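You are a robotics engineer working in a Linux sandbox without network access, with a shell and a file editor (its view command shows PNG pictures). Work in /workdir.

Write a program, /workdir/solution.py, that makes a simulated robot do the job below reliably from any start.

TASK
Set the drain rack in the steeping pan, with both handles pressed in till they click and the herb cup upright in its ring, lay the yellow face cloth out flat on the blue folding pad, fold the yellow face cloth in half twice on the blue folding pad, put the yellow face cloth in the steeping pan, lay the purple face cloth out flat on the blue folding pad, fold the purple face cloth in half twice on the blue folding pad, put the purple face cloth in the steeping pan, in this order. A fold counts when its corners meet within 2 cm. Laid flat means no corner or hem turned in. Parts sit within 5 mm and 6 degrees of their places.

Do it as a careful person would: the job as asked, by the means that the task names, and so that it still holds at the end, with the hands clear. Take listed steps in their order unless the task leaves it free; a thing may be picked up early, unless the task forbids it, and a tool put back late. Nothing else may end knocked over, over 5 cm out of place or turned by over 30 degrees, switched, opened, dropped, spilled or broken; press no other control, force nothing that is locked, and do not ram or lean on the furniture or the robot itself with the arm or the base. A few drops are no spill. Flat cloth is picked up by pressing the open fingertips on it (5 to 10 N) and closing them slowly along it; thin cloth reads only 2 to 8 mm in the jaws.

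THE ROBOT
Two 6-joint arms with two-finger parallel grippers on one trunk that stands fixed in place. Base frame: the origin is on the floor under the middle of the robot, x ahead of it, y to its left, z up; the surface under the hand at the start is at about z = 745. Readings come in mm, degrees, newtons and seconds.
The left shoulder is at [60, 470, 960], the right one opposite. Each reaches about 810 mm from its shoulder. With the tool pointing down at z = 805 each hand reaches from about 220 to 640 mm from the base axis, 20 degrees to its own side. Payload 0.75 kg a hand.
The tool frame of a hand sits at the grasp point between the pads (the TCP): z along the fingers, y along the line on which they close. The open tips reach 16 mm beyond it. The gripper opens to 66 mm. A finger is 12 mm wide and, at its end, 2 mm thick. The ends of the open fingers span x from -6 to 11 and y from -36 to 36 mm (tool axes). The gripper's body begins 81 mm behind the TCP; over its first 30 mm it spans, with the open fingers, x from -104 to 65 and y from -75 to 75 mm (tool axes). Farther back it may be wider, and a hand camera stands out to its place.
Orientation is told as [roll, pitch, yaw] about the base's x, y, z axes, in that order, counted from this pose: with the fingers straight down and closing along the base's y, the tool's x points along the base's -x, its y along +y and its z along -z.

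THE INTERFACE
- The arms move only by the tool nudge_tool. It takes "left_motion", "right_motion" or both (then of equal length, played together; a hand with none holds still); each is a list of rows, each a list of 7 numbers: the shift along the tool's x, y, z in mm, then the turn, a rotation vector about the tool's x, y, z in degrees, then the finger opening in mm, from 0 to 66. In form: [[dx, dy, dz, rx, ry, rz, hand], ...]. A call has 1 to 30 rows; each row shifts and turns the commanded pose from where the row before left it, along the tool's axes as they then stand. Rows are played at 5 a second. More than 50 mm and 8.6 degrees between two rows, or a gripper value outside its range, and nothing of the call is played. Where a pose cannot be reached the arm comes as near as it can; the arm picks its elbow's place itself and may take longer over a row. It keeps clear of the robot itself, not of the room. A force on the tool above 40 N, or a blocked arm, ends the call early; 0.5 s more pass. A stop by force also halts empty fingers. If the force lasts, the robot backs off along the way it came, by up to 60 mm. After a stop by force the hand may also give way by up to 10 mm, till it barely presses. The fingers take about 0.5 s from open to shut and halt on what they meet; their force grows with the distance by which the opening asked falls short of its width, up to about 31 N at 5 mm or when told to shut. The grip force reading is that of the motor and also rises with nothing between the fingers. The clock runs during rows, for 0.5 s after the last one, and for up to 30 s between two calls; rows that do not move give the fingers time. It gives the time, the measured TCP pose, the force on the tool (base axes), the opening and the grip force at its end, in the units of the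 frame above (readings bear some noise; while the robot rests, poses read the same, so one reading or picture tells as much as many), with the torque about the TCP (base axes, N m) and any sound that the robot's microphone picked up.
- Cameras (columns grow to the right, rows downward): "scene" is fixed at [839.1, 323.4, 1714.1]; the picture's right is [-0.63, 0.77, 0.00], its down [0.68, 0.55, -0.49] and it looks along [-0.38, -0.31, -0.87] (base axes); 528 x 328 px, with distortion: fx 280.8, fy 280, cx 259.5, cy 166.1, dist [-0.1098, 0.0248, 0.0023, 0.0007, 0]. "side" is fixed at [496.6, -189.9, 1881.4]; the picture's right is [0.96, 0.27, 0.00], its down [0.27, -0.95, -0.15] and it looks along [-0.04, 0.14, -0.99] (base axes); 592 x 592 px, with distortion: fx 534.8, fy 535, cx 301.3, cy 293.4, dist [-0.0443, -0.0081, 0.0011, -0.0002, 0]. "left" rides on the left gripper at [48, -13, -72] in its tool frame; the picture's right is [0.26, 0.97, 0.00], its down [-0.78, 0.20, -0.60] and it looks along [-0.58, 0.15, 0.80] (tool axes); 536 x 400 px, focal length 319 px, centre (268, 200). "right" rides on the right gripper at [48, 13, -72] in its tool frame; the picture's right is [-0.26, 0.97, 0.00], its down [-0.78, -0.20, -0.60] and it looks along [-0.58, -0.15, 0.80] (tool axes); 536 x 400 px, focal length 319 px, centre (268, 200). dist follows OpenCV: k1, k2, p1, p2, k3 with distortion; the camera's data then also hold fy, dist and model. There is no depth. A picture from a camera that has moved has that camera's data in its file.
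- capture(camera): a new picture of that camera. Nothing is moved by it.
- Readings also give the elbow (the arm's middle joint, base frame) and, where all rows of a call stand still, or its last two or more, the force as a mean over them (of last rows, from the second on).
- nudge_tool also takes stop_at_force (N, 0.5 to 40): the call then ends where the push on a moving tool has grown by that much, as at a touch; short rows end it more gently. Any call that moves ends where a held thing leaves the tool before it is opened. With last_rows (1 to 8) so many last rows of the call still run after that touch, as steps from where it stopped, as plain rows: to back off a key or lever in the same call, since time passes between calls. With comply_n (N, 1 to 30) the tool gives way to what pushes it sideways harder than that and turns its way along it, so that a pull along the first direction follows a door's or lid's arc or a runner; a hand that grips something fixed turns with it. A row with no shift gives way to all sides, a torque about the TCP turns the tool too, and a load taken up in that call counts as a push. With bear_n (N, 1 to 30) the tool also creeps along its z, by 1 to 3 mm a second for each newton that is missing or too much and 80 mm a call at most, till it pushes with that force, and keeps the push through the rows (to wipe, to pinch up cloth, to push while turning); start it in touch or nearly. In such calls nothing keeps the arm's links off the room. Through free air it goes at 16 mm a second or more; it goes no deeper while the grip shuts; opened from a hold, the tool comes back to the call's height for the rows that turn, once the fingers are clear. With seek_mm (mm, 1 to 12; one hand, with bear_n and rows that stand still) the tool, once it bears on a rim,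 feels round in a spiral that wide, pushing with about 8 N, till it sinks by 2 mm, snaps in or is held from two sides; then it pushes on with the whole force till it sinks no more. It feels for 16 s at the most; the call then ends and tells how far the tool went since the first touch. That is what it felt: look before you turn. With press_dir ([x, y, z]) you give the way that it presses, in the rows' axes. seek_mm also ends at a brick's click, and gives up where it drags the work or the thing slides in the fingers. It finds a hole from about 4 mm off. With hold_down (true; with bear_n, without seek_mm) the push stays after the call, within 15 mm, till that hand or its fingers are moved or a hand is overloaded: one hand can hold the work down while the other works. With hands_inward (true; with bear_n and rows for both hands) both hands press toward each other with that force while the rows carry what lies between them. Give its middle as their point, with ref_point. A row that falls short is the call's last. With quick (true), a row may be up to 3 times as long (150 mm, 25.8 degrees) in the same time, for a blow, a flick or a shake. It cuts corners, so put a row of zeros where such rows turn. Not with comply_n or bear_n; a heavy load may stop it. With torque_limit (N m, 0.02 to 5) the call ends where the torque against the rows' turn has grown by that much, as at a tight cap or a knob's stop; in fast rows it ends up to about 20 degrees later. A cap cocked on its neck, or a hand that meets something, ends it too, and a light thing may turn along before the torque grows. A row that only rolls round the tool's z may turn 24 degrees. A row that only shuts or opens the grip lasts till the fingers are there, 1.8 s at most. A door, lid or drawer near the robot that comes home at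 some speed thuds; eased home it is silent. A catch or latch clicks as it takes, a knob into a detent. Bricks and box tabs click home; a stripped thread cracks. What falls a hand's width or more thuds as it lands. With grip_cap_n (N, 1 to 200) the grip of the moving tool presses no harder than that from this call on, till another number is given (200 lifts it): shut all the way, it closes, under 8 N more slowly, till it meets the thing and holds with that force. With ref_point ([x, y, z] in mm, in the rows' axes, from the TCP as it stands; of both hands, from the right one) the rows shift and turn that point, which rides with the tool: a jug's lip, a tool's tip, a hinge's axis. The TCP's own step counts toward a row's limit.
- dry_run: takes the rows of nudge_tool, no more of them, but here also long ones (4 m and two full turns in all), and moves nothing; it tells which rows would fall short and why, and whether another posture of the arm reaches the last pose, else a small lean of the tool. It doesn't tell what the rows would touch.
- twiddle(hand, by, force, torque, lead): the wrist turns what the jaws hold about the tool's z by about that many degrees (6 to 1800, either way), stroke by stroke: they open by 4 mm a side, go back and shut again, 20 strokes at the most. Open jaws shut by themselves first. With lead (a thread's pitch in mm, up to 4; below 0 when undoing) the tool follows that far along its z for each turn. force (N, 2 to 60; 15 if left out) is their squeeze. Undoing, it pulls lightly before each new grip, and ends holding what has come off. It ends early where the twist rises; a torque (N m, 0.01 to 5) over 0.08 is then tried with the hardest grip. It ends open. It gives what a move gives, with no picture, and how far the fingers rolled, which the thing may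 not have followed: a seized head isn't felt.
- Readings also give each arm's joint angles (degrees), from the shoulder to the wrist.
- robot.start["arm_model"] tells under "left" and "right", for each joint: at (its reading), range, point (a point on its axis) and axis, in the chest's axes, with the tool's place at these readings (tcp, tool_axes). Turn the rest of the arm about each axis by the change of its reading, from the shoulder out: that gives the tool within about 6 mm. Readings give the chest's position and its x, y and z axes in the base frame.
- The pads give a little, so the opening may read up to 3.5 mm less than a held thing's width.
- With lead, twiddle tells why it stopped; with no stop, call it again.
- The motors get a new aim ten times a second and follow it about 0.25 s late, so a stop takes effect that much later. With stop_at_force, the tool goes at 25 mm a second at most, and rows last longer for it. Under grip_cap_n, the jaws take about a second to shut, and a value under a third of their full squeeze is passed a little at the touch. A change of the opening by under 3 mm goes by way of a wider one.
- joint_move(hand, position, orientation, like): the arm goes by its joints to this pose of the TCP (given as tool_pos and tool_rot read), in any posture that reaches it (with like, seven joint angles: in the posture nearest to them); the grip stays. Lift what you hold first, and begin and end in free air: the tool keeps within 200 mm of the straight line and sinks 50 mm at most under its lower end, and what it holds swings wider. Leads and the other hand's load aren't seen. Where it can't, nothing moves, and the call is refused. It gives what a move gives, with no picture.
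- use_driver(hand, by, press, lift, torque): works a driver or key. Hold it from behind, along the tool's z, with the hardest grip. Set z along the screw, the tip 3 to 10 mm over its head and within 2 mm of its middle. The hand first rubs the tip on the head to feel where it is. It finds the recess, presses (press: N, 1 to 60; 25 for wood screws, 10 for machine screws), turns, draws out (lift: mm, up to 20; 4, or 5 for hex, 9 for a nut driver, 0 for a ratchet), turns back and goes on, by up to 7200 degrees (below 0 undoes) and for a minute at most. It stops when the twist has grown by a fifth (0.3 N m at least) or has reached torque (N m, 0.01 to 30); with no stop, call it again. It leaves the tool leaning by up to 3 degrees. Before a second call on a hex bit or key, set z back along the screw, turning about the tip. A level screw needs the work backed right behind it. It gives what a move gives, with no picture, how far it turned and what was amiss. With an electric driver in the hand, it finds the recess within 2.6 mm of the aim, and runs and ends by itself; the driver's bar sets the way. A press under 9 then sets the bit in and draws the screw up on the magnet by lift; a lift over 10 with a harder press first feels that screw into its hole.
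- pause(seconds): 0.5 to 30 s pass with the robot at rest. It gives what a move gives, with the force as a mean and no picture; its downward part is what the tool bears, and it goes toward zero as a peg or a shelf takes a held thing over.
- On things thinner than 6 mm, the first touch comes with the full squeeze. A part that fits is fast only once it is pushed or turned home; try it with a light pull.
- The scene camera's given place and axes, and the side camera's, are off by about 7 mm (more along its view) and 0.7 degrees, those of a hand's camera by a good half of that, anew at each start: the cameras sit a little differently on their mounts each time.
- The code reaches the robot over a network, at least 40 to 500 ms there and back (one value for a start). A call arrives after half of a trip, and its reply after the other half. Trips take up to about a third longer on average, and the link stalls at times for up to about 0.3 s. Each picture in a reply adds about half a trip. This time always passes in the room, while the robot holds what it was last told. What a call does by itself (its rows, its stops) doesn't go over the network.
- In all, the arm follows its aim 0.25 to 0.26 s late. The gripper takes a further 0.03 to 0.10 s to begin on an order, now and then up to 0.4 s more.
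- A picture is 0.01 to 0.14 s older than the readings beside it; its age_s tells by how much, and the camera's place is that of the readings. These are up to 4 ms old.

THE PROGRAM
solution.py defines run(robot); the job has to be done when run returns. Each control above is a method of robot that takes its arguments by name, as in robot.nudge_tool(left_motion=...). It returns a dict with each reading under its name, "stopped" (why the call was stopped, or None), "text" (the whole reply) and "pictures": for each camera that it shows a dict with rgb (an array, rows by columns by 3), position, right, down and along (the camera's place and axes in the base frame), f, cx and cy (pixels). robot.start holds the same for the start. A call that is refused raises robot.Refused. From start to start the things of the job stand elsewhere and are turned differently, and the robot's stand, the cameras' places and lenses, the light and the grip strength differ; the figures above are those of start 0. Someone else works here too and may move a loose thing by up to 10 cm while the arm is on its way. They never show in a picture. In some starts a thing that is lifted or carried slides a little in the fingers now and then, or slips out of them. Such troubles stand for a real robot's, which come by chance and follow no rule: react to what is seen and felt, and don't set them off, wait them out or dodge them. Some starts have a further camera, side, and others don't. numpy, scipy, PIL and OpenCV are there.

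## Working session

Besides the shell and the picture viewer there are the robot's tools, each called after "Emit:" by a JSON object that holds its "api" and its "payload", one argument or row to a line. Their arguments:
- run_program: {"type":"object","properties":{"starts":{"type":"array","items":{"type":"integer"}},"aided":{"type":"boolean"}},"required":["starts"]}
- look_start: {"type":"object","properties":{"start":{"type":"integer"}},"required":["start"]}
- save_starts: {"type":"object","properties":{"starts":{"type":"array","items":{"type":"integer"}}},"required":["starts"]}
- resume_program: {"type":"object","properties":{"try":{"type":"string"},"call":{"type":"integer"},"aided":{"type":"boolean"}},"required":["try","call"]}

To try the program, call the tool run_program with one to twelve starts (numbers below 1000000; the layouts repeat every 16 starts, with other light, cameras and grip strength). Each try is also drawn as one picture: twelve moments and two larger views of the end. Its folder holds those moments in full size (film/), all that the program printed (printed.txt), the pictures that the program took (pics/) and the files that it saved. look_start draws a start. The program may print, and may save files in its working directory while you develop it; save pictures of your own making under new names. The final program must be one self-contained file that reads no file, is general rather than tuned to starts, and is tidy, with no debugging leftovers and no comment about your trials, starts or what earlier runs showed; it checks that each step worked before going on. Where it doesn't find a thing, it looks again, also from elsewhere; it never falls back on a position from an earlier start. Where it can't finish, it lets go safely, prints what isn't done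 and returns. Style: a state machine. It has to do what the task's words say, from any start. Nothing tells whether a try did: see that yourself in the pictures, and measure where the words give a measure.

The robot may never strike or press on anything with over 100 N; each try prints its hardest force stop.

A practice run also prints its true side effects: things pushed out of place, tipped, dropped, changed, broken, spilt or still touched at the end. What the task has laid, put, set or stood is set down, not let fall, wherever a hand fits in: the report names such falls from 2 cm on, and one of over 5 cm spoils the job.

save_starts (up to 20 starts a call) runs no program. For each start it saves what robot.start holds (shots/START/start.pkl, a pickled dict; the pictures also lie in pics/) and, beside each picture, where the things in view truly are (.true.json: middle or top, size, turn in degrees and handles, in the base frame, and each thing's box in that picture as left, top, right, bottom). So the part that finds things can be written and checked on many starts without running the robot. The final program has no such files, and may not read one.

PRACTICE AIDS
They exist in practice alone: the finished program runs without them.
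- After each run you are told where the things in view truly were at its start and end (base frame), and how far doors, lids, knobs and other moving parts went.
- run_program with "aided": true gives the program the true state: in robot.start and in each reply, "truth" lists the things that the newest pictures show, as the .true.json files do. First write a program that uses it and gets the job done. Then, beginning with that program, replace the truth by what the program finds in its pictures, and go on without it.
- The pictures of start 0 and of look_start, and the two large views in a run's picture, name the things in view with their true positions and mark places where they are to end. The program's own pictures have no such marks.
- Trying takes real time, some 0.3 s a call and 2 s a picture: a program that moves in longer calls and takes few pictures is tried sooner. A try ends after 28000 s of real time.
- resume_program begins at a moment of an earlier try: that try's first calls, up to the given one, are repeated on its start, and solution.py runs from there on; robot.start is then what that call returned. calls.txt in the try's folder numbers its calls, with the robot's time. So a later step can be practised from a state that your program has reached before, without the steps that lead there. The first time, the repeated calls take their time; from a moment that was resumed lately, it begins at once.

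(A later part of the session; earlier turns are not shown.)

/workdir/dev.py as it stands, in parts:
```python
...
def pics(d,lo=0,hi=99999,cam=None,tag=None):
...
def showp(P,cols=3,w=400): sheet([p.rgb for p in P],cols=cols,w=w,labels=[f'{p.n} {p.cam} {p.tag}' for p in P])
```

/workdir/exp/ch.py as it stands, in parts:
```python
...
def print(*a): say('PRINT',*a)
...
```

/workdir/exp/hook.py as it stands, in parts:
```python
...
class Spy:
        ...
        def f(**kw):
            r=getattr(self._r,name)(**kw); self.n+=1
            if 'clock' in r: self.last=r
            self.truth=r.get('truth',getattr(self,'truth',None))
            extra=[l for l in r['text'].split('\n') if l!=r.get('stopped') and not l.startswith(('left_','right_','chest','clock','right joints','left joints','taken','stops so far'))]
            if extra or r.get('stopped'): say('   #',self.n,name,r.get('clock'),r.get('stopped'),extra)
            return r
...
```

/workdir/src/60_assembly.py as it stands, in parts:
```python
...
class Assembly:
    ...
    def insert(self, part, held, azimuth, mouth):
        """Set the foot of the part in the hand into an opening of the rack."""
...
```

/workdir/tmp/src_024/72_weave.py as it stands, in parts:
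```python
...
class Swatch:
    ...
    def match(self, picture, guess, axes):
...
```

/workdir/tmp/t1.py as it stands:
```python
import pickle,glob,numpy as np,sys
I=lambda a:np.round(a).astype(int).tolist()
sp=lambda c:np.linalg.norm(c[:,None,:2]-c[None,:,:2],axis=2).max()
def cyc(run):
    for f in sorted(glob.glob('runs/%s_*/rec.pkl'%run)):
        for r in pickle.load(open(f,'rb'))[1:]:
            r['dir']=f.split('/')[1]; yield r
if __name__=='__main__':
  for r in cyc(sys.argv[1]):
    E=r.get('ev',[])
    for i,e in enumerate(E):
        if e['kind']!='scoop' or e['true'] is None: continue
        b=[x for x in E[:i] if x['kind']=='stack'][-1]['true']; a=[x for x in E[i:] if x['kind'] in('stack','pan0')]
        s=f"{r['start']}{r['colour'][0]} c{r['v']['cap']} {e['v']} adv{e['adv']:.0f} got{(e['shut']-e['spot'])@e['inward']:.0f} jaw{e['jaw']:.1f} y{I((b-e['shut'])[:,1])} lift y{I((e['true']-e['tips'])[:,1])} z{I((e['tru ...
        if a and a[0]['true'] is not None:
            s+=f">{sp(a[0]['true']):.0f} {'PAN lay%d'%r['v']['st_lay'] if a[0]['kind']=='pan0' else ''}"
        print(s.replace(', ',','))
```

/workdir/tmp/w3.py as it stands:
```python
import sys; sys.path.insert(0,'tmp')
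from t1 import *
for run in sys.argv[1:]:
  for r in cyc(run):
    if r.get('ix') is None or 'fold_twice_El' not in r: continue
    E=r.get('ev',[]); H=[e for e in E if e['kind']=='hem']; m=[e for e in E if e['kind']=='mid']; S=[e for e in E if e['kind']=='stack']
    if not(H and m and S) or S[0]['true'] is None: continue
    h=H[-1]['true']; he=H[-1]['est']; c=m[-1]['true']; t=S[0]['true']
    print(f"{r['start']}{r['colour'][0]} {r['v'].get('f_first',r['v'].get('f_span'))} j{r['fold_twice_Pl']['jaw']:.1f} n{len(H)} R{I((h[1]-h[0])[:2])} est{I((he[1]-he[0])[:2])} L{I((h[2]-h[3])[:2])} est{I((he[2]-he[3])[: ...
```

```bash
cd /workdir; timeout 100 ./py tmp/w3.py 034 | cut -c1-200 | tail -70
```

```text
108y None j5.4 n2 R[15,-12] est[10,-13] L[2,-12] est[4,-12] draw20 mid[16,-6] est[10,-4] | [11,-9] [5,-9] [11,-24]
109y None j5.2 n9 R[6,-6] est[3,-11] L[4,-8] est[6,-10] draw63 mid[8,0] est[5,-3] | [5,-6] [5,-10] [-1,-7]
109p None j5.1 n3 R[9,-11] est[6,-11] L[4,-12] est[3,-12] draw77 mid[9,-1] est[6,-1] | [9,-2] [4,-12] [4,-20]
110y None j4.1 n3 R[17,-21] est[6,-11] L[13,-14] est[4,-12] draw26 mid[13,-11] est[10,-2] | [15,-11] [15,-16] [-1,-14]
110y None j5.3 n2 R[7,-17] est[5,-14] L[3,-16] est[2,-14] draw25 mid[10,-6] est[9,-5] | [9,-6] [4,-12] [5,-25]
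111y None j5.3 n2 R[8,-15] est[4,-17] L[7,-13] est[3,-13] draw35 mid[9,-5] est[5,-8] | [9,-8] [-3,-5] [8,-9]
112y None j4.5 n4 R[15,-6] est[8,-9] L[6,-8] est[6,-12] draw36 mid[16,0] est[9,-1] | [16,-3] [7,-14] [3,-10]
112y None j4.3 n3 R[13,-5] est[8,-11] L[5,-11] est[7,-12] draw27 mid[13,4] est[8,-2] | [14,1] [7,-15] [0,1]
112p None j5.4 n3 R[10,-11] est[6,-12] L[14,-15] est[7,-14] draw36 mid[11,-5] est[8,-3] | [10,-6] [10,-12] [14,-12]
112p None j4.2 n4 R[17,-5] est[9,-15] L[5,-13] est[5,-13] draw13 mid[15,4] est[9,-6] | [11,0] [10,-20] [3,-2]
112p None j4.4 n2 R[10,-10] est[8,-16] L[8,-12] est[5,-13] draw36 mid[12,0] est[9,-7] | [9,-6] [5,-8] [15,-20]
114y None j4.5 n3 R[11,-7] est[4,-10] L[5,-12] est[5,-12] draw8 mid[11,7] est[5,1] | [5,3] [8,-22] [-30,17]
114y None j4.9 n2 R[13,-12] est[9,-14] L[9,-11] est[8,-10] draw18 mid[14,-5] est[12,-5] | [12,-6] [9,-21] [-4,1]
114y None j4.3 n3 R[8,-9] est[6,-10] L[9,-12] est[8,-14] draw11 mid[10,-2] est[9,-2] | [9,-2] [5,-18] [6,5]
115y None j4.8 n2 R[7,-6] est[4,-12] L[5,-9] est[2,-12] draw114 mid[9,2] est[7,1] | [8,1] [7,-19] [0,4]
115p None j4.9 n6 R[9,-16] est[7,-10] L[3,-15] est[3,-11] draw121 mid[9,-6] est[8,-2] | [9,-9] [6,-16] [5,-1]
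115p None j4.7 n2 R[12,-11] est[9,-12] L[10,-10] est[8,-9] draw119 mid[13,-3] est[10,-3] | [13,-3] [6,-17] [3,3]
116y None j4.6 n11 R[14,-5] est[9,-16] L[3,-14] est[4,-14] draw18 mid[13,-1] est[8,-7] | [9,-4] [4,-19] [12,0]
117y None j4.9 n3 R[10,-7] est[5,-14] L[8,-11] est[7,-12] draw54 mid[12,-2] est[6,-4] | [10,-17] [9,-5] [2,-18]
117y None j4.9 n2 R[7,-11] est[4,-13] L[2,-13] est[2,-14] draw47 mid[7,-3] est[4,-4] | [8,-4] [2,-15] [4,-8]
118y None j4.5 n4 R[10,-12] est[5,-11] L[6,-6] est[5,-11] draw24 mid[4,8] est[2,5] | [2,6] [5,-26] [-1,9]
119y None j5.0 n2 R[7,-13] est[5,-11] L[8,-14] est[7,-14] draw30 mid[2,7] est[3,7] | [3,7] [7,-21] [-1,6]
119y None j4.7 n8 R[6,-11] est[4,-11] L[8,-16] est[4,-13] draw34 mid[6,-1] est[4,-2] | [4,0] [9,-12] [3,-11]
```

```bash
cd /workdir; sed -n '/def fold_twice/,/def second_gap/p' src_028/75_cloth.py; sed -n '/def take_end/,/def see_stack\|def second_gap/p' src_029/75_cloth.py | head -50; cat > tmp/x2.py <<'E'
import sys; sys.path.insert(0,'tmp')
from t1 import *
import re
for run in('027','028','029','030','034'):
    J=[]
    for d in sorted(glob.glob(f'runs/{run}_start*')):
        for l in open(d+'/dev.log'):
            m=re.match(r' +P l scoop skew 0 roll 0 .*span (\d+) lean (\S+) ',l)
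            if m: J.append((int(m[1]),float(m[2]),float(l.split()[-1])))
    J=np.array(J)
    if len(J):
      for s in np.unique(J[:,0]): print(run,s,np.unique(J[J[:,0]==s,1]),np.sort(J[J[:,0]==s,2]).tolist())
E
./py tmp/x2.py
```

```text
    def fold_twice(self):
        """Draw the strip to where the left hand reaches all of it, and lay its left end on the right one."""
        body, hand, quad = self.body, self.body.left, self.patch.quad()
        point, inward = self.edge_point(quad[2], quad[3], 0.55)
        plan = Pinch(hand, point - 4 * inward, inward, self.f_span, self.f_roll, self.f_press, self.f_advance)
        self.pinch(plan)
        if hand.opening < 2.9:
            raise Setback("the pinch caught one layer only")
        corners, shut, (away, leftward) = self.corners, self.shut_at[hand], self.axes
        beside = away @ (shut - corners[3])
        inner = self.axes @ (corners[2] - corners[3]) * (1, -1) - (0, SECOND_BEND)
        draw = leftward * np.clip(-85 - corners[1][1], 0, 130)
        self.carry({hand: [at_tips(shut + draw + UP * 24, plan.pose.R)]}, speed=70, free=False)
        corners += draw
        picture = self.from_above({body.right: (corners[1], self.axes)})[body.right]
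        found = self.swatches[1].find([picture], corners[1], self.axes)
        if found is not None:
            corners[:2] += found - corners[1]
            self.see_pair([picture], 1, 0, self.axes)
        body.go(body.right, parked(body.right), speed=220, spin=38)
        corners[0] -= leftward * self.f_creep
        corners[3] = level(corners[:2].mean(0) - inner / 2 @ self.axes, CLOTH_Z + 3 * LAYER)
        corners[2] = corners[3] + inner @ self.axes
        end = level(corners[3] + away * (beside - 2) + leftward * self.f_flap, PAD_Z + 32)
        poses = []
        for point in turnover(shut + draw, end, 55):
            options = [laying(point, bearing(away), -leftward, -roll, 20) for roll in range(10, 57, 2)]
            poses.append(next((pose for pose in options if hand.stretch(pose) < LONGEST - 12), options[-1]))
        self.set_down({hand: poses}, {hand: (-leftward, 1)})
        self.place, self.shares = corners[1] + (away + leftward) * SIDE / 4, AFTER_FOLD

    f_creep, f_flap = 5.0, 11.0

    def second_gap(self):
027 54.0 [12.] [2.3, 2.4, 2.4, 2.4, 2.4, 2.4, 2.5, 2.5, 2.5, 2.5, 2.5, 2.5, 2.6, 2.6, 2.9, 2.9, 3.2, 3.3, 3.3, 3.4, 3.4, 3.5, 3.6, 3.6, 3.7, 3.8, 3.9, 3.9, 3.9, 3.9, 4.0, 4.0, 4.1, 4.2, 4.4, 5.3]
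028 54.0 [12.] [0.0, 2.2, 2.2, 2.5, 2.5, 2.6, 2.8, 3.3, 3.7, 3.8, 3.9, 3.9, 4.0, 4.0, 4.1, 4.1, 4.2, 4.3, 4.3, 4.4, 4.4, 4.4, 4.4, 4.5, 4.5, 4.6, 6.5, 6.7, 7.0]
028 66.0 [12.] [3.8, 4.2, 4.2, 4.6]
029 54.0 [12.] [0.0, 0.0, 0.0, 0.0, 0.0, 0.0, 0.0, 2.4, 3.3, 3.3, 3.7, 4.1, 4.3, 4.4, 4.5, 4.6, 4.7, 5.9]
029 66.0 [12.] [0.0, 0.0, 0.0, 0.1, 2.5, 3.8, 3.9, 4.1, 4.3, 4.3, 4.3, 4.4, 4.7, 4.7, 4.7, 5.5, 5.9, 17.5]
034 54.0 [3.] [4.5, 4.5, 4.6, 4.7, 4.9, 5.2, 5.7, 5.8, 6.0, 6.0, 6.1, 6.1, 6.2, 6.3, 6.5, 6.5, 6.6, 6.7, 6.8, 6.8, 7.0, 7.7, 8.4, 11.5, 13.1]
034 66.0 [3.] [4.1, 4.2, 4.3, 4.3, 4.4, 4.5, 4.7, 4.8, 4.9, 4.9, 4.9, 5.0, 5.1, 5.3, 5.3, 5.4, 5.4, 5.8, 6.0, 6.0, 6.0, 6.1, 6.1, 6.1, 6.1, 6.1, 6.1, 6.2, 6.2, 6.2, 6.2, 6.3, 6.4, 6.4, 6.4, 6.5, 6.5, 6.5, 6.5, 6.5, 6.5, 6.5, 6.6, 6.6, 6.6, 6.6, 6.7, 6.7, 6.8, 6.9, 6.9, 7.0, 7.0, 7.1, 7.1, 7.1, 7.1, 7.2, 7.2, 7.3, 7.8, 8.3, 9.2]
```

```bash
cd /workdir; cat > tmp/x3.py <<'E'
import sys; sys.path.insert(0,'tmp')
from t1 import *
for r in cyc(sys.argv[1]):
    if r.get('ix') is None or 'fold_twice_El' not in r: continue
    E=r.get('ev',[]); H=[e for e in E if e['kind']=='held']; S=[e for e in E if e['kind']=='stack']; v=r['v']
    if not S or S[0]['true'] is None: continue
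    t=S[0]['true']; s=f"{r['start']}{r['colour'][0]} r{v['f_roll']} s{v['f_short']} h{v['f_high']} j{r['fold_twice_Pl']['jaw']:.1f} "
    for e in H:
        if e['true'] is None: s+='?'; continue
        s+=f"| {int(e['found'])} {e['score']:.2f} e{I((e['est']-e['true'])[3,:2])} a{I((e['true'][3]-e['aim'])[:2])} z{e['true'][3,2]-749:.0f} "
    e=H[-1]
    if e['true'] is not None: s+=f"|| tip{I((e['tips']-e['true'][3])[1:])} rel{I((t-e['true'])[[3,0],:2])} w{sp(t):.0f} est{S[0]['r']:.0f} n{H[0]['n']}"
    print(s.replace(', ',','))
E
./py tmp/x3.py 034
```

```text
108y r34 s6 h32 j5.4 | 0 0.27 e[-7,-42] a[7,48] z39 | 0 0.28 e[-9,-39] a[9,39] z39 || tip[-23,-1] rel[[-5,-62],[0,0]] w37 est30 n560
109y r26 s6 h38 j5.2 | 0 0.28 e[2,11] a[-2,-5] z30 | 0 0.31 e[1,9] a[-1,-9] z30 || tip[18,4] rel[[-3,-1],[0,0]] w17 est16 n613
109p r34 s14 h38 j5.1 | 1 0.31 e[0,-6] a[10,31] z55 | 1 0.31 e[-6,2] a[0,8] z49 | 0 0.27 e[-6,2] a[6,-2] z53 || tip[-3,-20] rel[[-7,-20],[-1,0]] w33 est31 n766
110y r34 s6 h38 j4.1 | 0 0.25 e[9,-13] a[-9,19] z46 | 0 0.25 e[10,-10] a[-10,10] z44 || tip[1,-8] rel[[-2,-17],[0,0]] w33 est21 n276
110y r26 s14 h38 j5.3 | 0 0.25 e[-14,-45] a[14,59] z39 | 0 0.25 e[-13,-45] a[13,45] z40 || tip[-31,-5] rel[[-17,-68],[0,0]] w38 est36 n373
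111y r26 s6 h32 j5.3 | 0 0.22 e[-8,-23] a[7,29] z48 | 0 0.23 e[-6,-23] a[6,23] z48 || tip[-8,-16] rel[[-7,-35],[-1,0]] w15 est18 n736
112y r34 s14 h38 j4.5 | 0 0.24 e[0,-1] a[-1,15] z48 | 0 0.27 e[1,-4] a[-1,4] z47 || tip[6,-12] rel[[-4,-15],[0,0]] w26 est20 n237
112y r26 s6 h32 j4.3 | 1 0.31 e[6,-1] a[3,7] z37 | 0 0.30 e[5,-3] a[-5,3] z34 || tip[13,-3] rel[[-2,-4],[0,0]] w17 est17 n341
112p r26 s14 h38 j5.4 | 0 0.29 e[-8,-8] a[8,22] z45 | 0 0.31 e[-13,-5] a[13,5] z46 || tip[11,-10] rel[[-2,-14],[0,0]] w34 est20 n484
112p r34 s14 h38 j4.2 | 0 0.28 e[1,-7] a[-2,21] z41 | 0 0.27 e[0,-6] a[0,6] z40 || tip[11,-2] rel[[0,-10],[0,0]] w26 est25 n618
112p r34 s6 h32 j4.4 | 1 0.33 e[-53,-61] a[40,68] z38 | 0 0.26 e[-52,-61] a[52,61] z36 || tip[-50,-7] rel[[-42,-80],[0,0]] w34 est29 n720
114y r26 s6 h32 j4.5 | 1 0.31 e[37,-1] a[0,7] z44 | 0 0.29 e[30,-13] a[-30,13] z31 || tip[-1,-2] rel[[-1,-4],[0,0]] w38 est42 n276
114y r26 s14 h32 j4.9 | 0 0.29 e[-1,0] a[1,14] z35 | 0 0.27 e[1,-1] a[-1,1] z31 || tip[11,-1] rel[[-3,-4],[0,0]] w23 est22 n387
114y r34 s14 h32 j4.3 | 0 0.30 e[-15,-8] a[15,22] z41 | 0 0.29 e[-15,-9] a[15,9] z43 || tip[8,-15] rel[[-12,-8],[-1,0]] w19 est16 n506
115y r34 s6 h32 j4.8 | 0 0.26 e[5,-12] a[-5,18] z44 | 0 0.27 e[5,-11] a[-5,11] z45 || tip[3,-12] rel[[-2,-14],[0,0]] w20 est16 n235
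115p r26 s6 h32 j4.9 | 1 0.38 e[-3,1] a[2,3] z29 | 1 0.43 e[-5,1] a[3,1] z28 | 1 0.37 e[-5,1] a[6,-2] z30 || tip[7,-1] rel[[-4,1],[-2,0]] w20 est14 n407
115p r34 s6 h32 j4.7 | 0 0.28 e[0,-10] a[-1,16] z41 | 0 0.29 e[0,-10] a[0,10] z39 || tip[8,-7] rel[[-1,-10],[0,0]] w18 est16 n659
116y r34 s6 h38 j4.6 | 1 0.32 e[-4,-11] a[-4,5] z46 | 1 0.32 e[-24,-59] a[5,5] z51 | 0 0.30 e[-26,-31] a[26,31] z63 || tip[18,-32] rel[[-18,-32],[0,0]] w25 est21 n352
117y r26 s6 h32 j4.9 | 0 0.25 e[-27,-61] a[27,67] z32 | 0 0.26 e[-28,-61] a[28,61] z30 || tip[-42,1] rel[[-29,-73],[0,0]] w25 est18 n305
117y r26 s6 h38 j4.9 | 0 0.27 e[-16,-19] a[16,25] z60 | 0 0.28 e[-16,-19] a[16,19] z58 || tip[-5,-23] rel[[-18,-27],[-2,0]] w24 est21 n442
118y r26 s6 h32 j4.5 | 1 0.37 e[1,-5] a[-1,18] z20 | 1 0.35 e[0,-4] a[-1,5] z20 || tip[-7,9] rel[[0,-2],[0,0]] w26 est22 n534
119y r26 s6 h38 j5.0 | 0 0.28 e[-6,-11] a[7,17] z50 | 0 0.27 e[-6,-11] a[6,11] z49 || tip[3,-13] rel[[-5,-15],[0,0]] w22 est19 n492
119y r34 s14 h38 j4.7 | 0 0.25 e[-4,-3] a[4,17] z56 | 0 0.29 e[-5,-4] a[5,4] z55 || tip[1,-22] rel[[-6,-21],[0,0]] w26 est23 n678
```

```bash
cd /workdir; cat > tmp/x4.py <<'E'
import sys; sys.path.insert(0,'tmp')
from t1 import *
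for run in sys.argv[1:]:
  print(run)
  for r in cyc(run):
    if r.get('ix') is None or 'fold_twice_El' not in r: continue
    E=r.get('ev',[]); S=[e for e in E if e['kind']=='stack' and e['true'] is not None]; H=[e for e in E if e['kind']=='hem']; P=[e for e in E if e['kind']=='pan0' and e['true'] is not None]
    if not S: continue
    h=H[-1]['true']; f=lambda t:f"{I((t[1]-t[0])[:2])}{I((t[2]-t[3])[:2])}{I((t[3]-t[0])[:2])} w{sp(t):.0f}"
    s=f"{r['start']}{r['colour'][0]} j{r['fold_twice_Pl']['jaw']:.1f} L{I((h[2]-h[3])[:2])} {f(S[0]['true'])}"
    if len(S)>1: s+=f" >{len(S)-1} {f(S[-1]['true'])}"
    if P: s+=f" PAN w{sp(P[0]['true']):.0f}"
    print(s.replace(', ',','))
E
./py tmp/x4.py 028 029; ./py tmp/t1.py 034; cat tmp/w5.py | head -20
```

```text
028
84y j4.4 L[4,-7] [7,-10][4,-15][3,4] w16 >4 [-1,-26][14,-26][-15,-5] w31 PAN w31
84p j3.8 L[-1,-15] [17,-43][-8,-3][12,-5] w46 >1 [20,-51][-6,0][13,-23] w55
84p j7.0 L[-6,-11] [-14,-11][-77,-89][66,64] w118
85y j4.3 L[1,-15] [-17,1][-7,-14][-7,18] w20 >4 [-19,-21][-6,-5][-14,-25] w36 PAN w36
85p j4.5 L[6,-11] [1,3][5,-16][6,20] w21 >2 [1,-3][12,-10][-5,2] w16 PAN w16
86y j3.9 L[-16,-11] [-16,3][-15,-17][2,7] w23 >4 [33,-85][-5,-16][25,-78] w96 PAN w96
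86p j3.7 L[-2,-9] [8,-11][4,-15][-1,20] w32 >3 [6,-15][9,-6][-6,-3] w17 PAN w17
87y j4.0 L[-2,-8] [-17,-2][-4,-12][-15,22] w27 >3 [-11,-28][-5,-4][-10,-22] w30 PAN w30
87p j4.6 L[-6,-16] [-4,2][-5,-13][5,18] w19 >3 [-9,-13][4,-16][-15,3] w17 PAN w17
88y j4.0 L[-21,-12] [-11,3][-19,-10][13,17] w28 >4 [-8,-24][1,-7][-7,-11] w25 PAN w25
89y j3.9 L[1,-9] [-9,-4][-18,103][-14,18] w127
89y j4.4 L[-15,-11] [-11,-7][-18,-4][-3,13] w23 >4 [1,-31][-8,-10][-6,-16] w31 PAN w31
89p j4.3 L[1,-10] [-2,5][7,-19][-3,22] w22 >3 [-1,-12][11,-7][-4,-11] w19 PAN w19
90y j4.1 L[5,-12] [3,-9][39,-152][-31,151] w164
90y j3.3 L[-9,-15] [-11,-11][-13,-6][-4,-1] w18 >4 [-1,-23][-11,-3][1,-22] w27 PAN w27
90p j3.8 L[-3,-12] [-2,-10][-8,-12][-2,5] w15 >2 [-5,-8][-1,-11][-17,-10] w28 PAN w28
91y j4.6 L[-9,-15] [-21,5][-7,-16][-13,23] w26 >4 [-19,-10][0,-16][-21,1] w26 PAN w26
91p j4.5 L[1,-7] [4,-5][0,-12][0,13] w18 >2 [17,-18][4,-8][6,-6] w25 PAN w25
92y j4.2 L[-21,-14] [-16,-12][-23,-4][4,-7] w23 >4 [32,-101][-18,0][41,-88] w106 PAN w106
92p j4.2 L[-18,-14] [7,-18][-22,-12][23,-1] w25 >3 [15,-23][-7,-4][11,-13] w27 PAN w27
93y j4.4 L[0,-8] [-40,0][-3,-9][-39,25] w46 >4 [-4,-37][-6,-3][-4,-19] w37 PAN w37
93p j4.1 L[-2,-13] [11,-26][-4,-10][8,9] w35 >3 [10,-37][1,1][-4,-16] w38 PAN w38
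94y j6.5 L[-14,-17] [-9,-14][-23,3][8,-20] w23 >4 [-9,-13][-13,-6][-4,-3] w19 PAN w19
94p j4.2 L[-13,-10] [-5,-12][-10,-13][1,11] w24 >3 [9,-35][-8,-4][12,-22] w36 PAN w36
95y j4.4 L[-2,-16] [-23,-5][-6,-4][-22,10] w29 >4 [-21,-12][-10,-1][-20,3] w30 PAN w30
95p j6.7 L[-14,-10] [5,-11][-18,2][16,-21] w26 >3 [8,-13][-6,-10][6,-7] w17 PAN w17
029
100y j3.3 L[-6,-14] [-12,-3][25,-167][-46,164] w170
100y j4.3 L[-6,-13] [5,-17][-8,-8][16,-16] w25
100y j4.3 L[3,-10] [7,-10][0,-11][-1,0] w13 PAN w35
101y j4.7 L[-2,-12] [2,-4][1,-14][-15,17] w27 >2 [14,-28][-2,-5][2,-21] w31 PAN w34
101p j4.5 L[-4,-12] [5,-19][-2,-13][-11,16] w38
102y j4.1 L[-8,-13] [-1,-2][-6,-11][13,-9] w21 >1 [-10,5][-3,-14][-8,4] w15 PAN w20
102p j3.8 L[-2,-19] [-1,-5][-3,1][11,-2] w12 PAN w9
102p j3.3 L[0,-15] [6,-18][-3,-8][-2,25] w44
103y j4.3 L[-3,-10] [13,-13][-7,-7][4,5] w20
103y j4.4 L[-2,-14] [5,-3][30,-145][-38,152] w161
103y j4.7 L[0,-15] [7,-7][-5,-10][13,5] w14
103y j4.1 L[-7,-12] [3,-9][-5,-11][-5,5] w16 PAN w18
107y j4.7 L[-7,-17] [4,-8][-9,-7][25,-18] w31 >1 [-1,-2][-3,-13][1,2] w13
107y j4.6 L[-1,-12] [3,-19][-6,0][-13,8] w35 >3 [22,-41][-5,3][12,-38] w47 PAN w95
96y j3.9 L[-10,-13] [7,-2][-16,-26][57,11] w58
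96y j5.5 L[-4,-19] [1,-18][-4,-1][-4,-22] w24 PAN w94
97y j4.7 L[-7,-20] [5,-18][-6,-6][-6,14] w34 >1 [10,-22][-14,6][11,-15] w24
97y j4.4 L[-5,-13] [7,-7][-9,-10][21,-8] w22
99y j3.7 L[-6,-8] [-5,-5][-8,-13][-11,17] w23 >1 [1,-15][-9,-9][-2,-1] w15
109y c12 (1,18,18,7) adv5 got10 jaw14.2 y[-34,-40,-51,-41] lift y[-24,-35,-46,-34] z[-2,8,18,17] w17>18 PAN lay18
111y c12 (1,23,23,0) adv4 got5 jaw10.9 y[-27,-35,-41,-36] lift y[-13,-34,-40,-34] z[-8,19,26,38] w15>24 PAN lay23
112y c200 (1,18,33,0) adv3 got6 jaw10.6 y[-28,-27,-42,-27] lift y[-23,-24,-37,-19] z[-1,24,36,49] w17>22 PAN lay33
114y c200 (1,23,23,0) adv4 got6 jaw13.1 y[-36,-38,-49,-31] lift y[-29,-35,-46,-31] z[-2,5,13,25] w19>22 PAN lay23
115y c12 (1,23,23,0) adv1 got3 jaw9.0 y[-32,-31,-47,-28] lift y[-21,-27,-43,-20] z[2,13,20,39] w20>23 PAN lay23
115p c12 (0,18,33,0) adv14 got19 jaw12.4 y[-28,-37,-45,-29] lift y[-24,-23,-24,-13] z[3,6,14,33] w20>19 PAN lay33
115p c12 (1,18,18,0) adv1 got8 jaw11.8 y[-30,-33,-44,-27] lift y[-20,-30,-41,-21] z[-4,17,34,44] w18>26 PAN lay18
import sys; sys.path.insert(0,'tmp')
from t1 import *
for run in sys.argv[1:]:
  for r in cyc(run):
    E=r.get('ev',[])
    for i,e in enumerate(E):
        if e['kind']!='scoop' or e['true'] is None: continue
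        b=[x for x in E[:i] if x['kind']=='stack'][-1]['true']; a=[x for x in E[i+1:] if x['kind'] in('stack','pan0','scoop')]
        if not a or a[0]['kind']!='pan0' or a[0]['true'] is None: continue
        t=a[0]['true']; ax=a[0]['axes']; d=(t-t[0])@ax.T; d0=(b-b[0])@e['axes'].T
        print(f"{r['start']}{r['colour'][0]} {e['v']} adv{e['adv']:.0f} jaw{e['jaw']:.1f} y{I((b-e['shut'])[:,1])} w{sp(b):.0f}->{sp(t):.0f} ok{int(a[0].get('ok',9))} d{I((d-d0)[1:])} z{I(t[:,2]-759)}".replace(', ',','))
```

```bash
cd /workdir; ./py - <<'E'
import sys; sys.path.insert(0,'tmp')
from t1 import *
for r in cyc('034'):
    if r['start']==115:
        for l in r['looks'][-2:]: print(l['state'],l['t'])
        break
E
ls runs/034_start115
```

```text
LAY_OUT {'name': 'face cloth', 'centre': [393.0, -71.0, 755.0], 'corners': [[317.0, -187.0, 764.0], [437.0, -242.0, 752.0], [532.0, 18.0, 752.0], [287.0, 65.0, 769.0]], 'top_z': 781.0, 'own_corners': [[436.0, -136.0, 757.0], [437.0, -242.0, 752.0], [532.0, 18.0, 752.0], [289.0, 51.0, 781.0]], 'lies_open': 0.65}
LAY_OUT {'name': 'face cloth', 'centre': [430.0, -67.0, 752.0], 'corners': [[296.0, 65.0, 764.0], [292.0, -202.0, 763.0], [562.0, -207.0, 752.0], [567.0, 70.0, 756.0]], 'top_z': 764.0, 'own_corners': [[562.0, -207.0, 752.0], [292.0, -202.0, 763.0], [296.0, 65.0, 764.0], [567.0, 70.0, 756.0]], 'lies_open': 0.99}
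P
calls.txt
dev.log
film
film.png
pics
printed.txt
rec.pkl
solution.py
```

```bash
cd /workdir; cat > tmp/x5.py <<'E'
import sys; sys.path.insert(0,'tmp')
from t1 import *
from dv import *
P=[]
for r in cyc('034'):
    H=[e for e in r.get('ev',[]) if e['kind']=='held']
    if H and (r['start'],H[0]['n']) in((108,560),(112,341),(115,407),(117,305),(119,492),(110,373)):
        n=H[-1]['n']; P+=pics(r['dir'],n-6,n,['right'])[-1:]+pics(r['dir'],n,n+5,['left'])[:1]
showp(P,4,400)
E
./py tmp/x5.py; cat src/25_body.py | sed -n 1,237p
```

```text
# ---------------------------------------------------------------- moving

OPEN = 66.0
FINGER_TIP = vec(7.7, 33.4, 17.0)
TIP_MIDDLE = vec(3.5, 0.0, 16.5)
FRICTION = vec(0.18, 1.15, 0.62, 0.2, 0.33, 0.28)
LONGEST = 582.0


class Hand:
    """One arm: what it reads, what it was told, and where it truly is."""

    def __init__(self, side, start):
        self.side = side
        self.sign = 1 if side == "left" else -1
        self.shoulder = vec(*start["arm_model"][side]["point"][1]) + start["chest position"]
        self.errors = np.zeros(len(ERROR_SPREAD))
        self.friction = FRICTION.copy()
        self.droop = vec(0, -0.25, -0.1, 0, 0.05, 0)
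        self.way, self.posture = np.zeros(6), list(start[side + "_joint angles"])
        self.take(start)
        self.command = self.reading
        self.mount = self.reading.inverse() @ Picture(start["pictures"][side]).pose
        self.asked = min(self.opening, OPEN)
        self.goal = self.pose

    def take(self, reply):
        angles = Rotation.from_euler("xyz", reply[self.side + "_tool_rot"], degrees=True)
        self.reading = Pose(reply[self.side + "_tool_pos"], angles.as_matrix() @ FINGERS_DOWN)
        self.opening = float(reply[self.side + "_opening"])
        self.force = vec(*reply.get(self.side + "_mean force", reply[self.side + "_ft_force"]))

    @property
    def pose(self):
        return true_tool(self.shoulder, self.reading, self.errors)

    def reading_for(self, pose):
        reading = pose
        for _ in range(4):
            found = true_tool(self.shoulder, reading, self.errors)
            reading = Pose(reading.p + pose.p - found.p, pose.R @ found.R.T @ reading.R)
        return reading

    def stretch(self, pose):
        """How far the wrist would be from the shoulder."""
        return norm(pose.p - HAND_LENGTH * pose.R[:, 2] - self.shoulder)

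    def margin(self, pose):
        """How far a pose lies inside what the arm does with ease, in mm or degrees; below zero it lies outside."""
        points, axes = arm_frames(self.shoulder, pose)
        bend = angle_about(axes[4], axes[3], axes[5])
        return min(LONGEST - self.stretch(pose), norm((points[3] - self.shoulder)[:2]) - 150, bend - 20, 118 - bend,
                   120 - abs(angle_about(axes[3], axes[1], axes[4])), 160 - abs(angle_about(axes[5], axes[4], pose.R[:, 1])))

    def balls(self, pose=None):
        """Rows of centre and radius that together enclose the arm."""
        pose = pose or self.pose
        shoulder, _, elbow, wrist = arm_frames(self.shoulder, pose)[0][:4]
        links = np.vstack([np.linspace(shoulder, elbow, 8), np.linspace(elbow, wrist, 8), np.linspace(wrist, pose.p, 7)[:4]])
        half = self.opening / 2
        gripper = np.array([(2, side * (half + flare), z, radius) for side in (-1, 1)
                            for flare, z, radius in ((1, 11, 9), (7, 0, 12), (12, -15, 17), (17, -35, 24), (10, -65, 36))]
                           + [(48, 0, -72, 36), (-70, 0, -96, 42), (0, 45, -96, 42), (0, -45, -96, 42)])
        return np.vstack([np.column_stack([links, np.full(len(links), 52.0)]),
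                          np.column_stack([pose.apply(gripper[:, :3]), gripper[:, 3]])])

    @property
    def tips(self):
        return self.pose.apply(TIP_MIDDLE)

    def within_reach(self, pose):
        """The pose, drawn level toward the shoulder as far as the arm is too short for it."""
        wrist = pose.p - HAND_LENGTH * pose.R[:, 2] - self.shoulder
        excess = norm(wrist[:2]) - math.sqrt(max((LONGEST + 3) ** 2 - wrist[2] ** 2, 0))
        return pose.shifted(-max(excess, 0) * unit(wrist * (1, 1, 0)))

    def between(self, a, b, count):
        """Poses from one to another; the tool swings about the upright the way that its wrist can go."""
        facings = [bearing(np.cross(pose.R[:, 1], UP)) for pose in (a, b)]
        outward = [bearing(pose.p - self.shoulder) for pose in (a, b)]
        swing = wrap(facings[1] - outward[1]) - wrap(facings[0] - outward[0]) + wrap(outward[1] - outward[0])
        unswung = Pose(b.p, turn(-UP * swing) @ b.R)
        poses = [(a.toward(unswung, share), share) for share in np.linspace(0, 1, count + 1)[1:]]
        return [Pose(pose.p, turn(UP * swing * share) @ pose.R) for pose, share in poses]

    def row_to(self, command, opening):
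        step = self.command.inverse() @ command
        shift, spin = step.p, rotvec(step.R)
        shift, spin = shift * min(1, 49.5 / max(norm(shift), 1)), spin * min(1, 8.5 / max(norm(spin), 1))
        self.command = self.command @ Pose(shift, turn(spin))
        self.asked = float(np.clip(opening, 0, OPEN))
        return [*map(float, shift), *map(float, spin), self.asked]

    def commands(self, poses, ease):
        """Commands that lead each joint by its friction, and at last let it rest where it is wanted."""
        result, before = [], self.reading
        for pose in poses:
            wanted = self.reading_for(pose)
            steps = joint_steps(self.shoulder, before, wanted)
            if np.abs(steps).max() > 0.02 or not result:
                self.way = np.clip(steps / 0.08, -1, 1)
            result.append(swung(self.shoulder, wanted, self.droop + self.friction * self.way))
            before = wanted
        self.goal = poses[-1]
        return result + ([result[-1], swung(self.shoulder, before, self.droop)] if ease else [])

    def learn(self):
        """After a free move, correct each joint's lead by what it fell short."""
        short = np.clip(joint_steps(self.shoulder, self.reading, self.reading_for(self.goal)), -1, 1)
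        self.droop = np.clip(self.droop + 0.4 * short, -2.5, 2.5)
        self.friction = np.clip(self.friction + 0.3 * short * self.way, 0.3 * FRICTION, 2 * FRICTION)

    def aim(self, point, lean, toward=0.0, twist=0.0):
        """Tool axes at a point: leant away from the shoulder, that lean swung by toward, the tool turned by twist."""
        outward = bearing(point - self.shoulder)
        return turn(heading(outward + toward + 90) * -lean) @ turn(UP * (outward + twist)) @ FINGERS_DOWN

    def viewpoint(self, point, distance, lean=0.0, toward=0.0, twist=0.0):
        """A pose from which the camera sees a point between the fingertips, leant more if the arm is too short."""
        sight = unit(TIP_MIDDLE - self.mount.p)
        while True:
            R = self.aim(point, lean, toward, twist)
            pose = Pose(point - R @ (self.mount.p + sight * distance), R)
            if self.stretch(pose) < LONGEST - 10 or lean > 60:
                return pose
            lean, toward = lean + 2, toward * 0.95


class Body:
    """Both arms and the cameras."""

    def __init__(self, robot):
        self.robot = robot
        self.left, self.right = Hand("left", robot.start), Hand("right", robot.start)
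        self.hands = (self.left, self.right)
        self.fixed = [name for name in ("scene", "side") if name in robot.start["pictures"]]
        self.heard, self.adrift = "", False

    def gap(self, poses):
        """The room left between the arms when they take these poses."""
        a, b = (hand.balls(poses.get(hand)) for hand in self.hands)
        return float((np.linalg.norm(a[:, None, :3] - b[:, :3], axis=2) - a[:, 3:] - b[:, 3]).min())

    def other(self, hand):
        return self.right if hand is self.left else self.left

    def play(self, steps, **options):
        """Take each hand named through steps of a command and an opening; tells why they were stopped, if they were."""
        while any(steps.values()):
            told = {hand: [(hand.row_to(*step), hand.command) for step in part[:30]] for hand, part in steps.items()}
            reply = self.robot.nudge_tool(**{hand.side + "_motion": [row for row, _ in part] for hand, part in told.items()}, **options)
            self.heard += reply["text"]
            for hand in self.hands:
                hand.take(reply)
            short = dict(re.findall(r"(\w+) hand out of reach[^:]*: row (\d+)", reply["text"]))
            self.adrift |= bool(short or reply["stopped"])
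            if reply["stopped"]:
                for hand in steps:
                    hand.command, hand.goal = hand.reading, hand.pose
                return reply["stopped"]
            played = max(map(int, short.values()), default=30)
            for hand in steps:
                row, hand.command = told[hand][:played][-1]
                hand.asked = row[-1]
                if hand.side in short:
                    hand.command = swung(hand.shoulder, hand.reading, hand.droop + 0.5 * hand.friction * hand.way)
            steps = {hand: part[played:] for hand, part in steps.items()}
        return None

    def travel(self, ways, speed=170.0, spin=30.0, opening=None, ease=True, free=True, **options):
        """Lead each hand through its poses; the hands keep in step."""
        starts = {hand: hand.pose for hand in ways}
        tracks = {hand: [] for hand in ways}
        for leg in range(max(map(len, ways.values()))):
            ends = {hand: way[min(leg, len(way) - 1)] for hand, way in ways.items()}
            seconds = 0.2
            for hand in ways:
                first = hand.between(starts[hand], ends[hand], 4)[0]
                seconds = max(seconds, 4 * norm(first.p - starts[hand].p) / speed,
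                              4 * norm(rotvec(first.R @ starts[hand].R.T)) / spin)
            for hand in ways:
                tracks[hand] += map(hand.within_reach, hand.between(starts[hand], ends[hand], math.ceil(5 * seconds)))
            starts = ends
        stopped = self.play({hand: [(command, hand.asked if opening is None else opening) for command in hand.commands(track, ease)]
                             for hand, track in tracks.items()}, **options)
        if ease and free and not stopped:
            for hand in ways:
                hand.learn()
        return stopped

    def go(self, hand, *poses, **options):
        return self.travel({hand: poses}, **options)

    def settle(self, goals, within=1.0, tries=3):
        """Repeat the last bit of a free move until the hands are where they should be."""
        for _ in range(tries):
            off = {hand: [pose] for hand, pose in goals.items() if norm((hand.pose.p - pose.p) * (1, 1, 0.3)) > within}
            if not off:
                break
            self.travel(off)

    def reset(self, hand, pose):
        """Go to a pose in free air by the joints, which also tells the command exactly."""
        command = hand.reading_for(pose)
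        angles = Rotation.from_matrix(command.R @ FINGERS_DOWN).as_euler("xyz", degrees=True)
        reply = self.robot.joint_move(hand=hand.side, position=command.p.tolist(), orientation=angles.tolist(), like=hand.posture)
        for each in self.hands:
            each.take(reply)
        hand.command, hand.goal = (hand.reading, hand.pose) if reply["stopped"] else (command, pose)

    def gather(self):
        """Park both hands. This also sets their commands right, which are known only roughly after a stop."""
        self.travel({hand: [hand.pose.shifted(UP * max(900 - hand.pose.p[2], 0)), parked(hand)] for hand in self.hands},
                    speed=210, spin=37, opening=OPEN)
        self.adrift = False
        for hand in self.hands:
            self.reset(hand, parked(hand))

    def grip(self, hands, opening, seconds=0.2, **options):
        count = max(1, round(5 * seconds))
        return self.play({hand: [(hand.command, width) for width in np.linspace(hand.asked, opening, count + 1)[1:]]
                          for hand in hands}, **options)

    def look(self, source):
        """A new picture from a hand or a fixed camera, placed in the true frame."""
        if isinstance(source, str):
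            picture = Picture(self.robot.capture(camera=source)["pictures"][source])
            picture.tool = None
        else:
            picture = Picture(self.robot.capture(camera=source.side)["pictures"][source.side])
            source.reading = picture.reading = picture.pose @ source.mount.inverse()
            picture.tool, picture.opening = source.pose, source.opening
            picture.pose = picture.tool @ true_mount(source.mount, source.errors)
        picture.balls = np.vstack([hand.balls() for hand in self.hands if hand is not source])
        return picture
```

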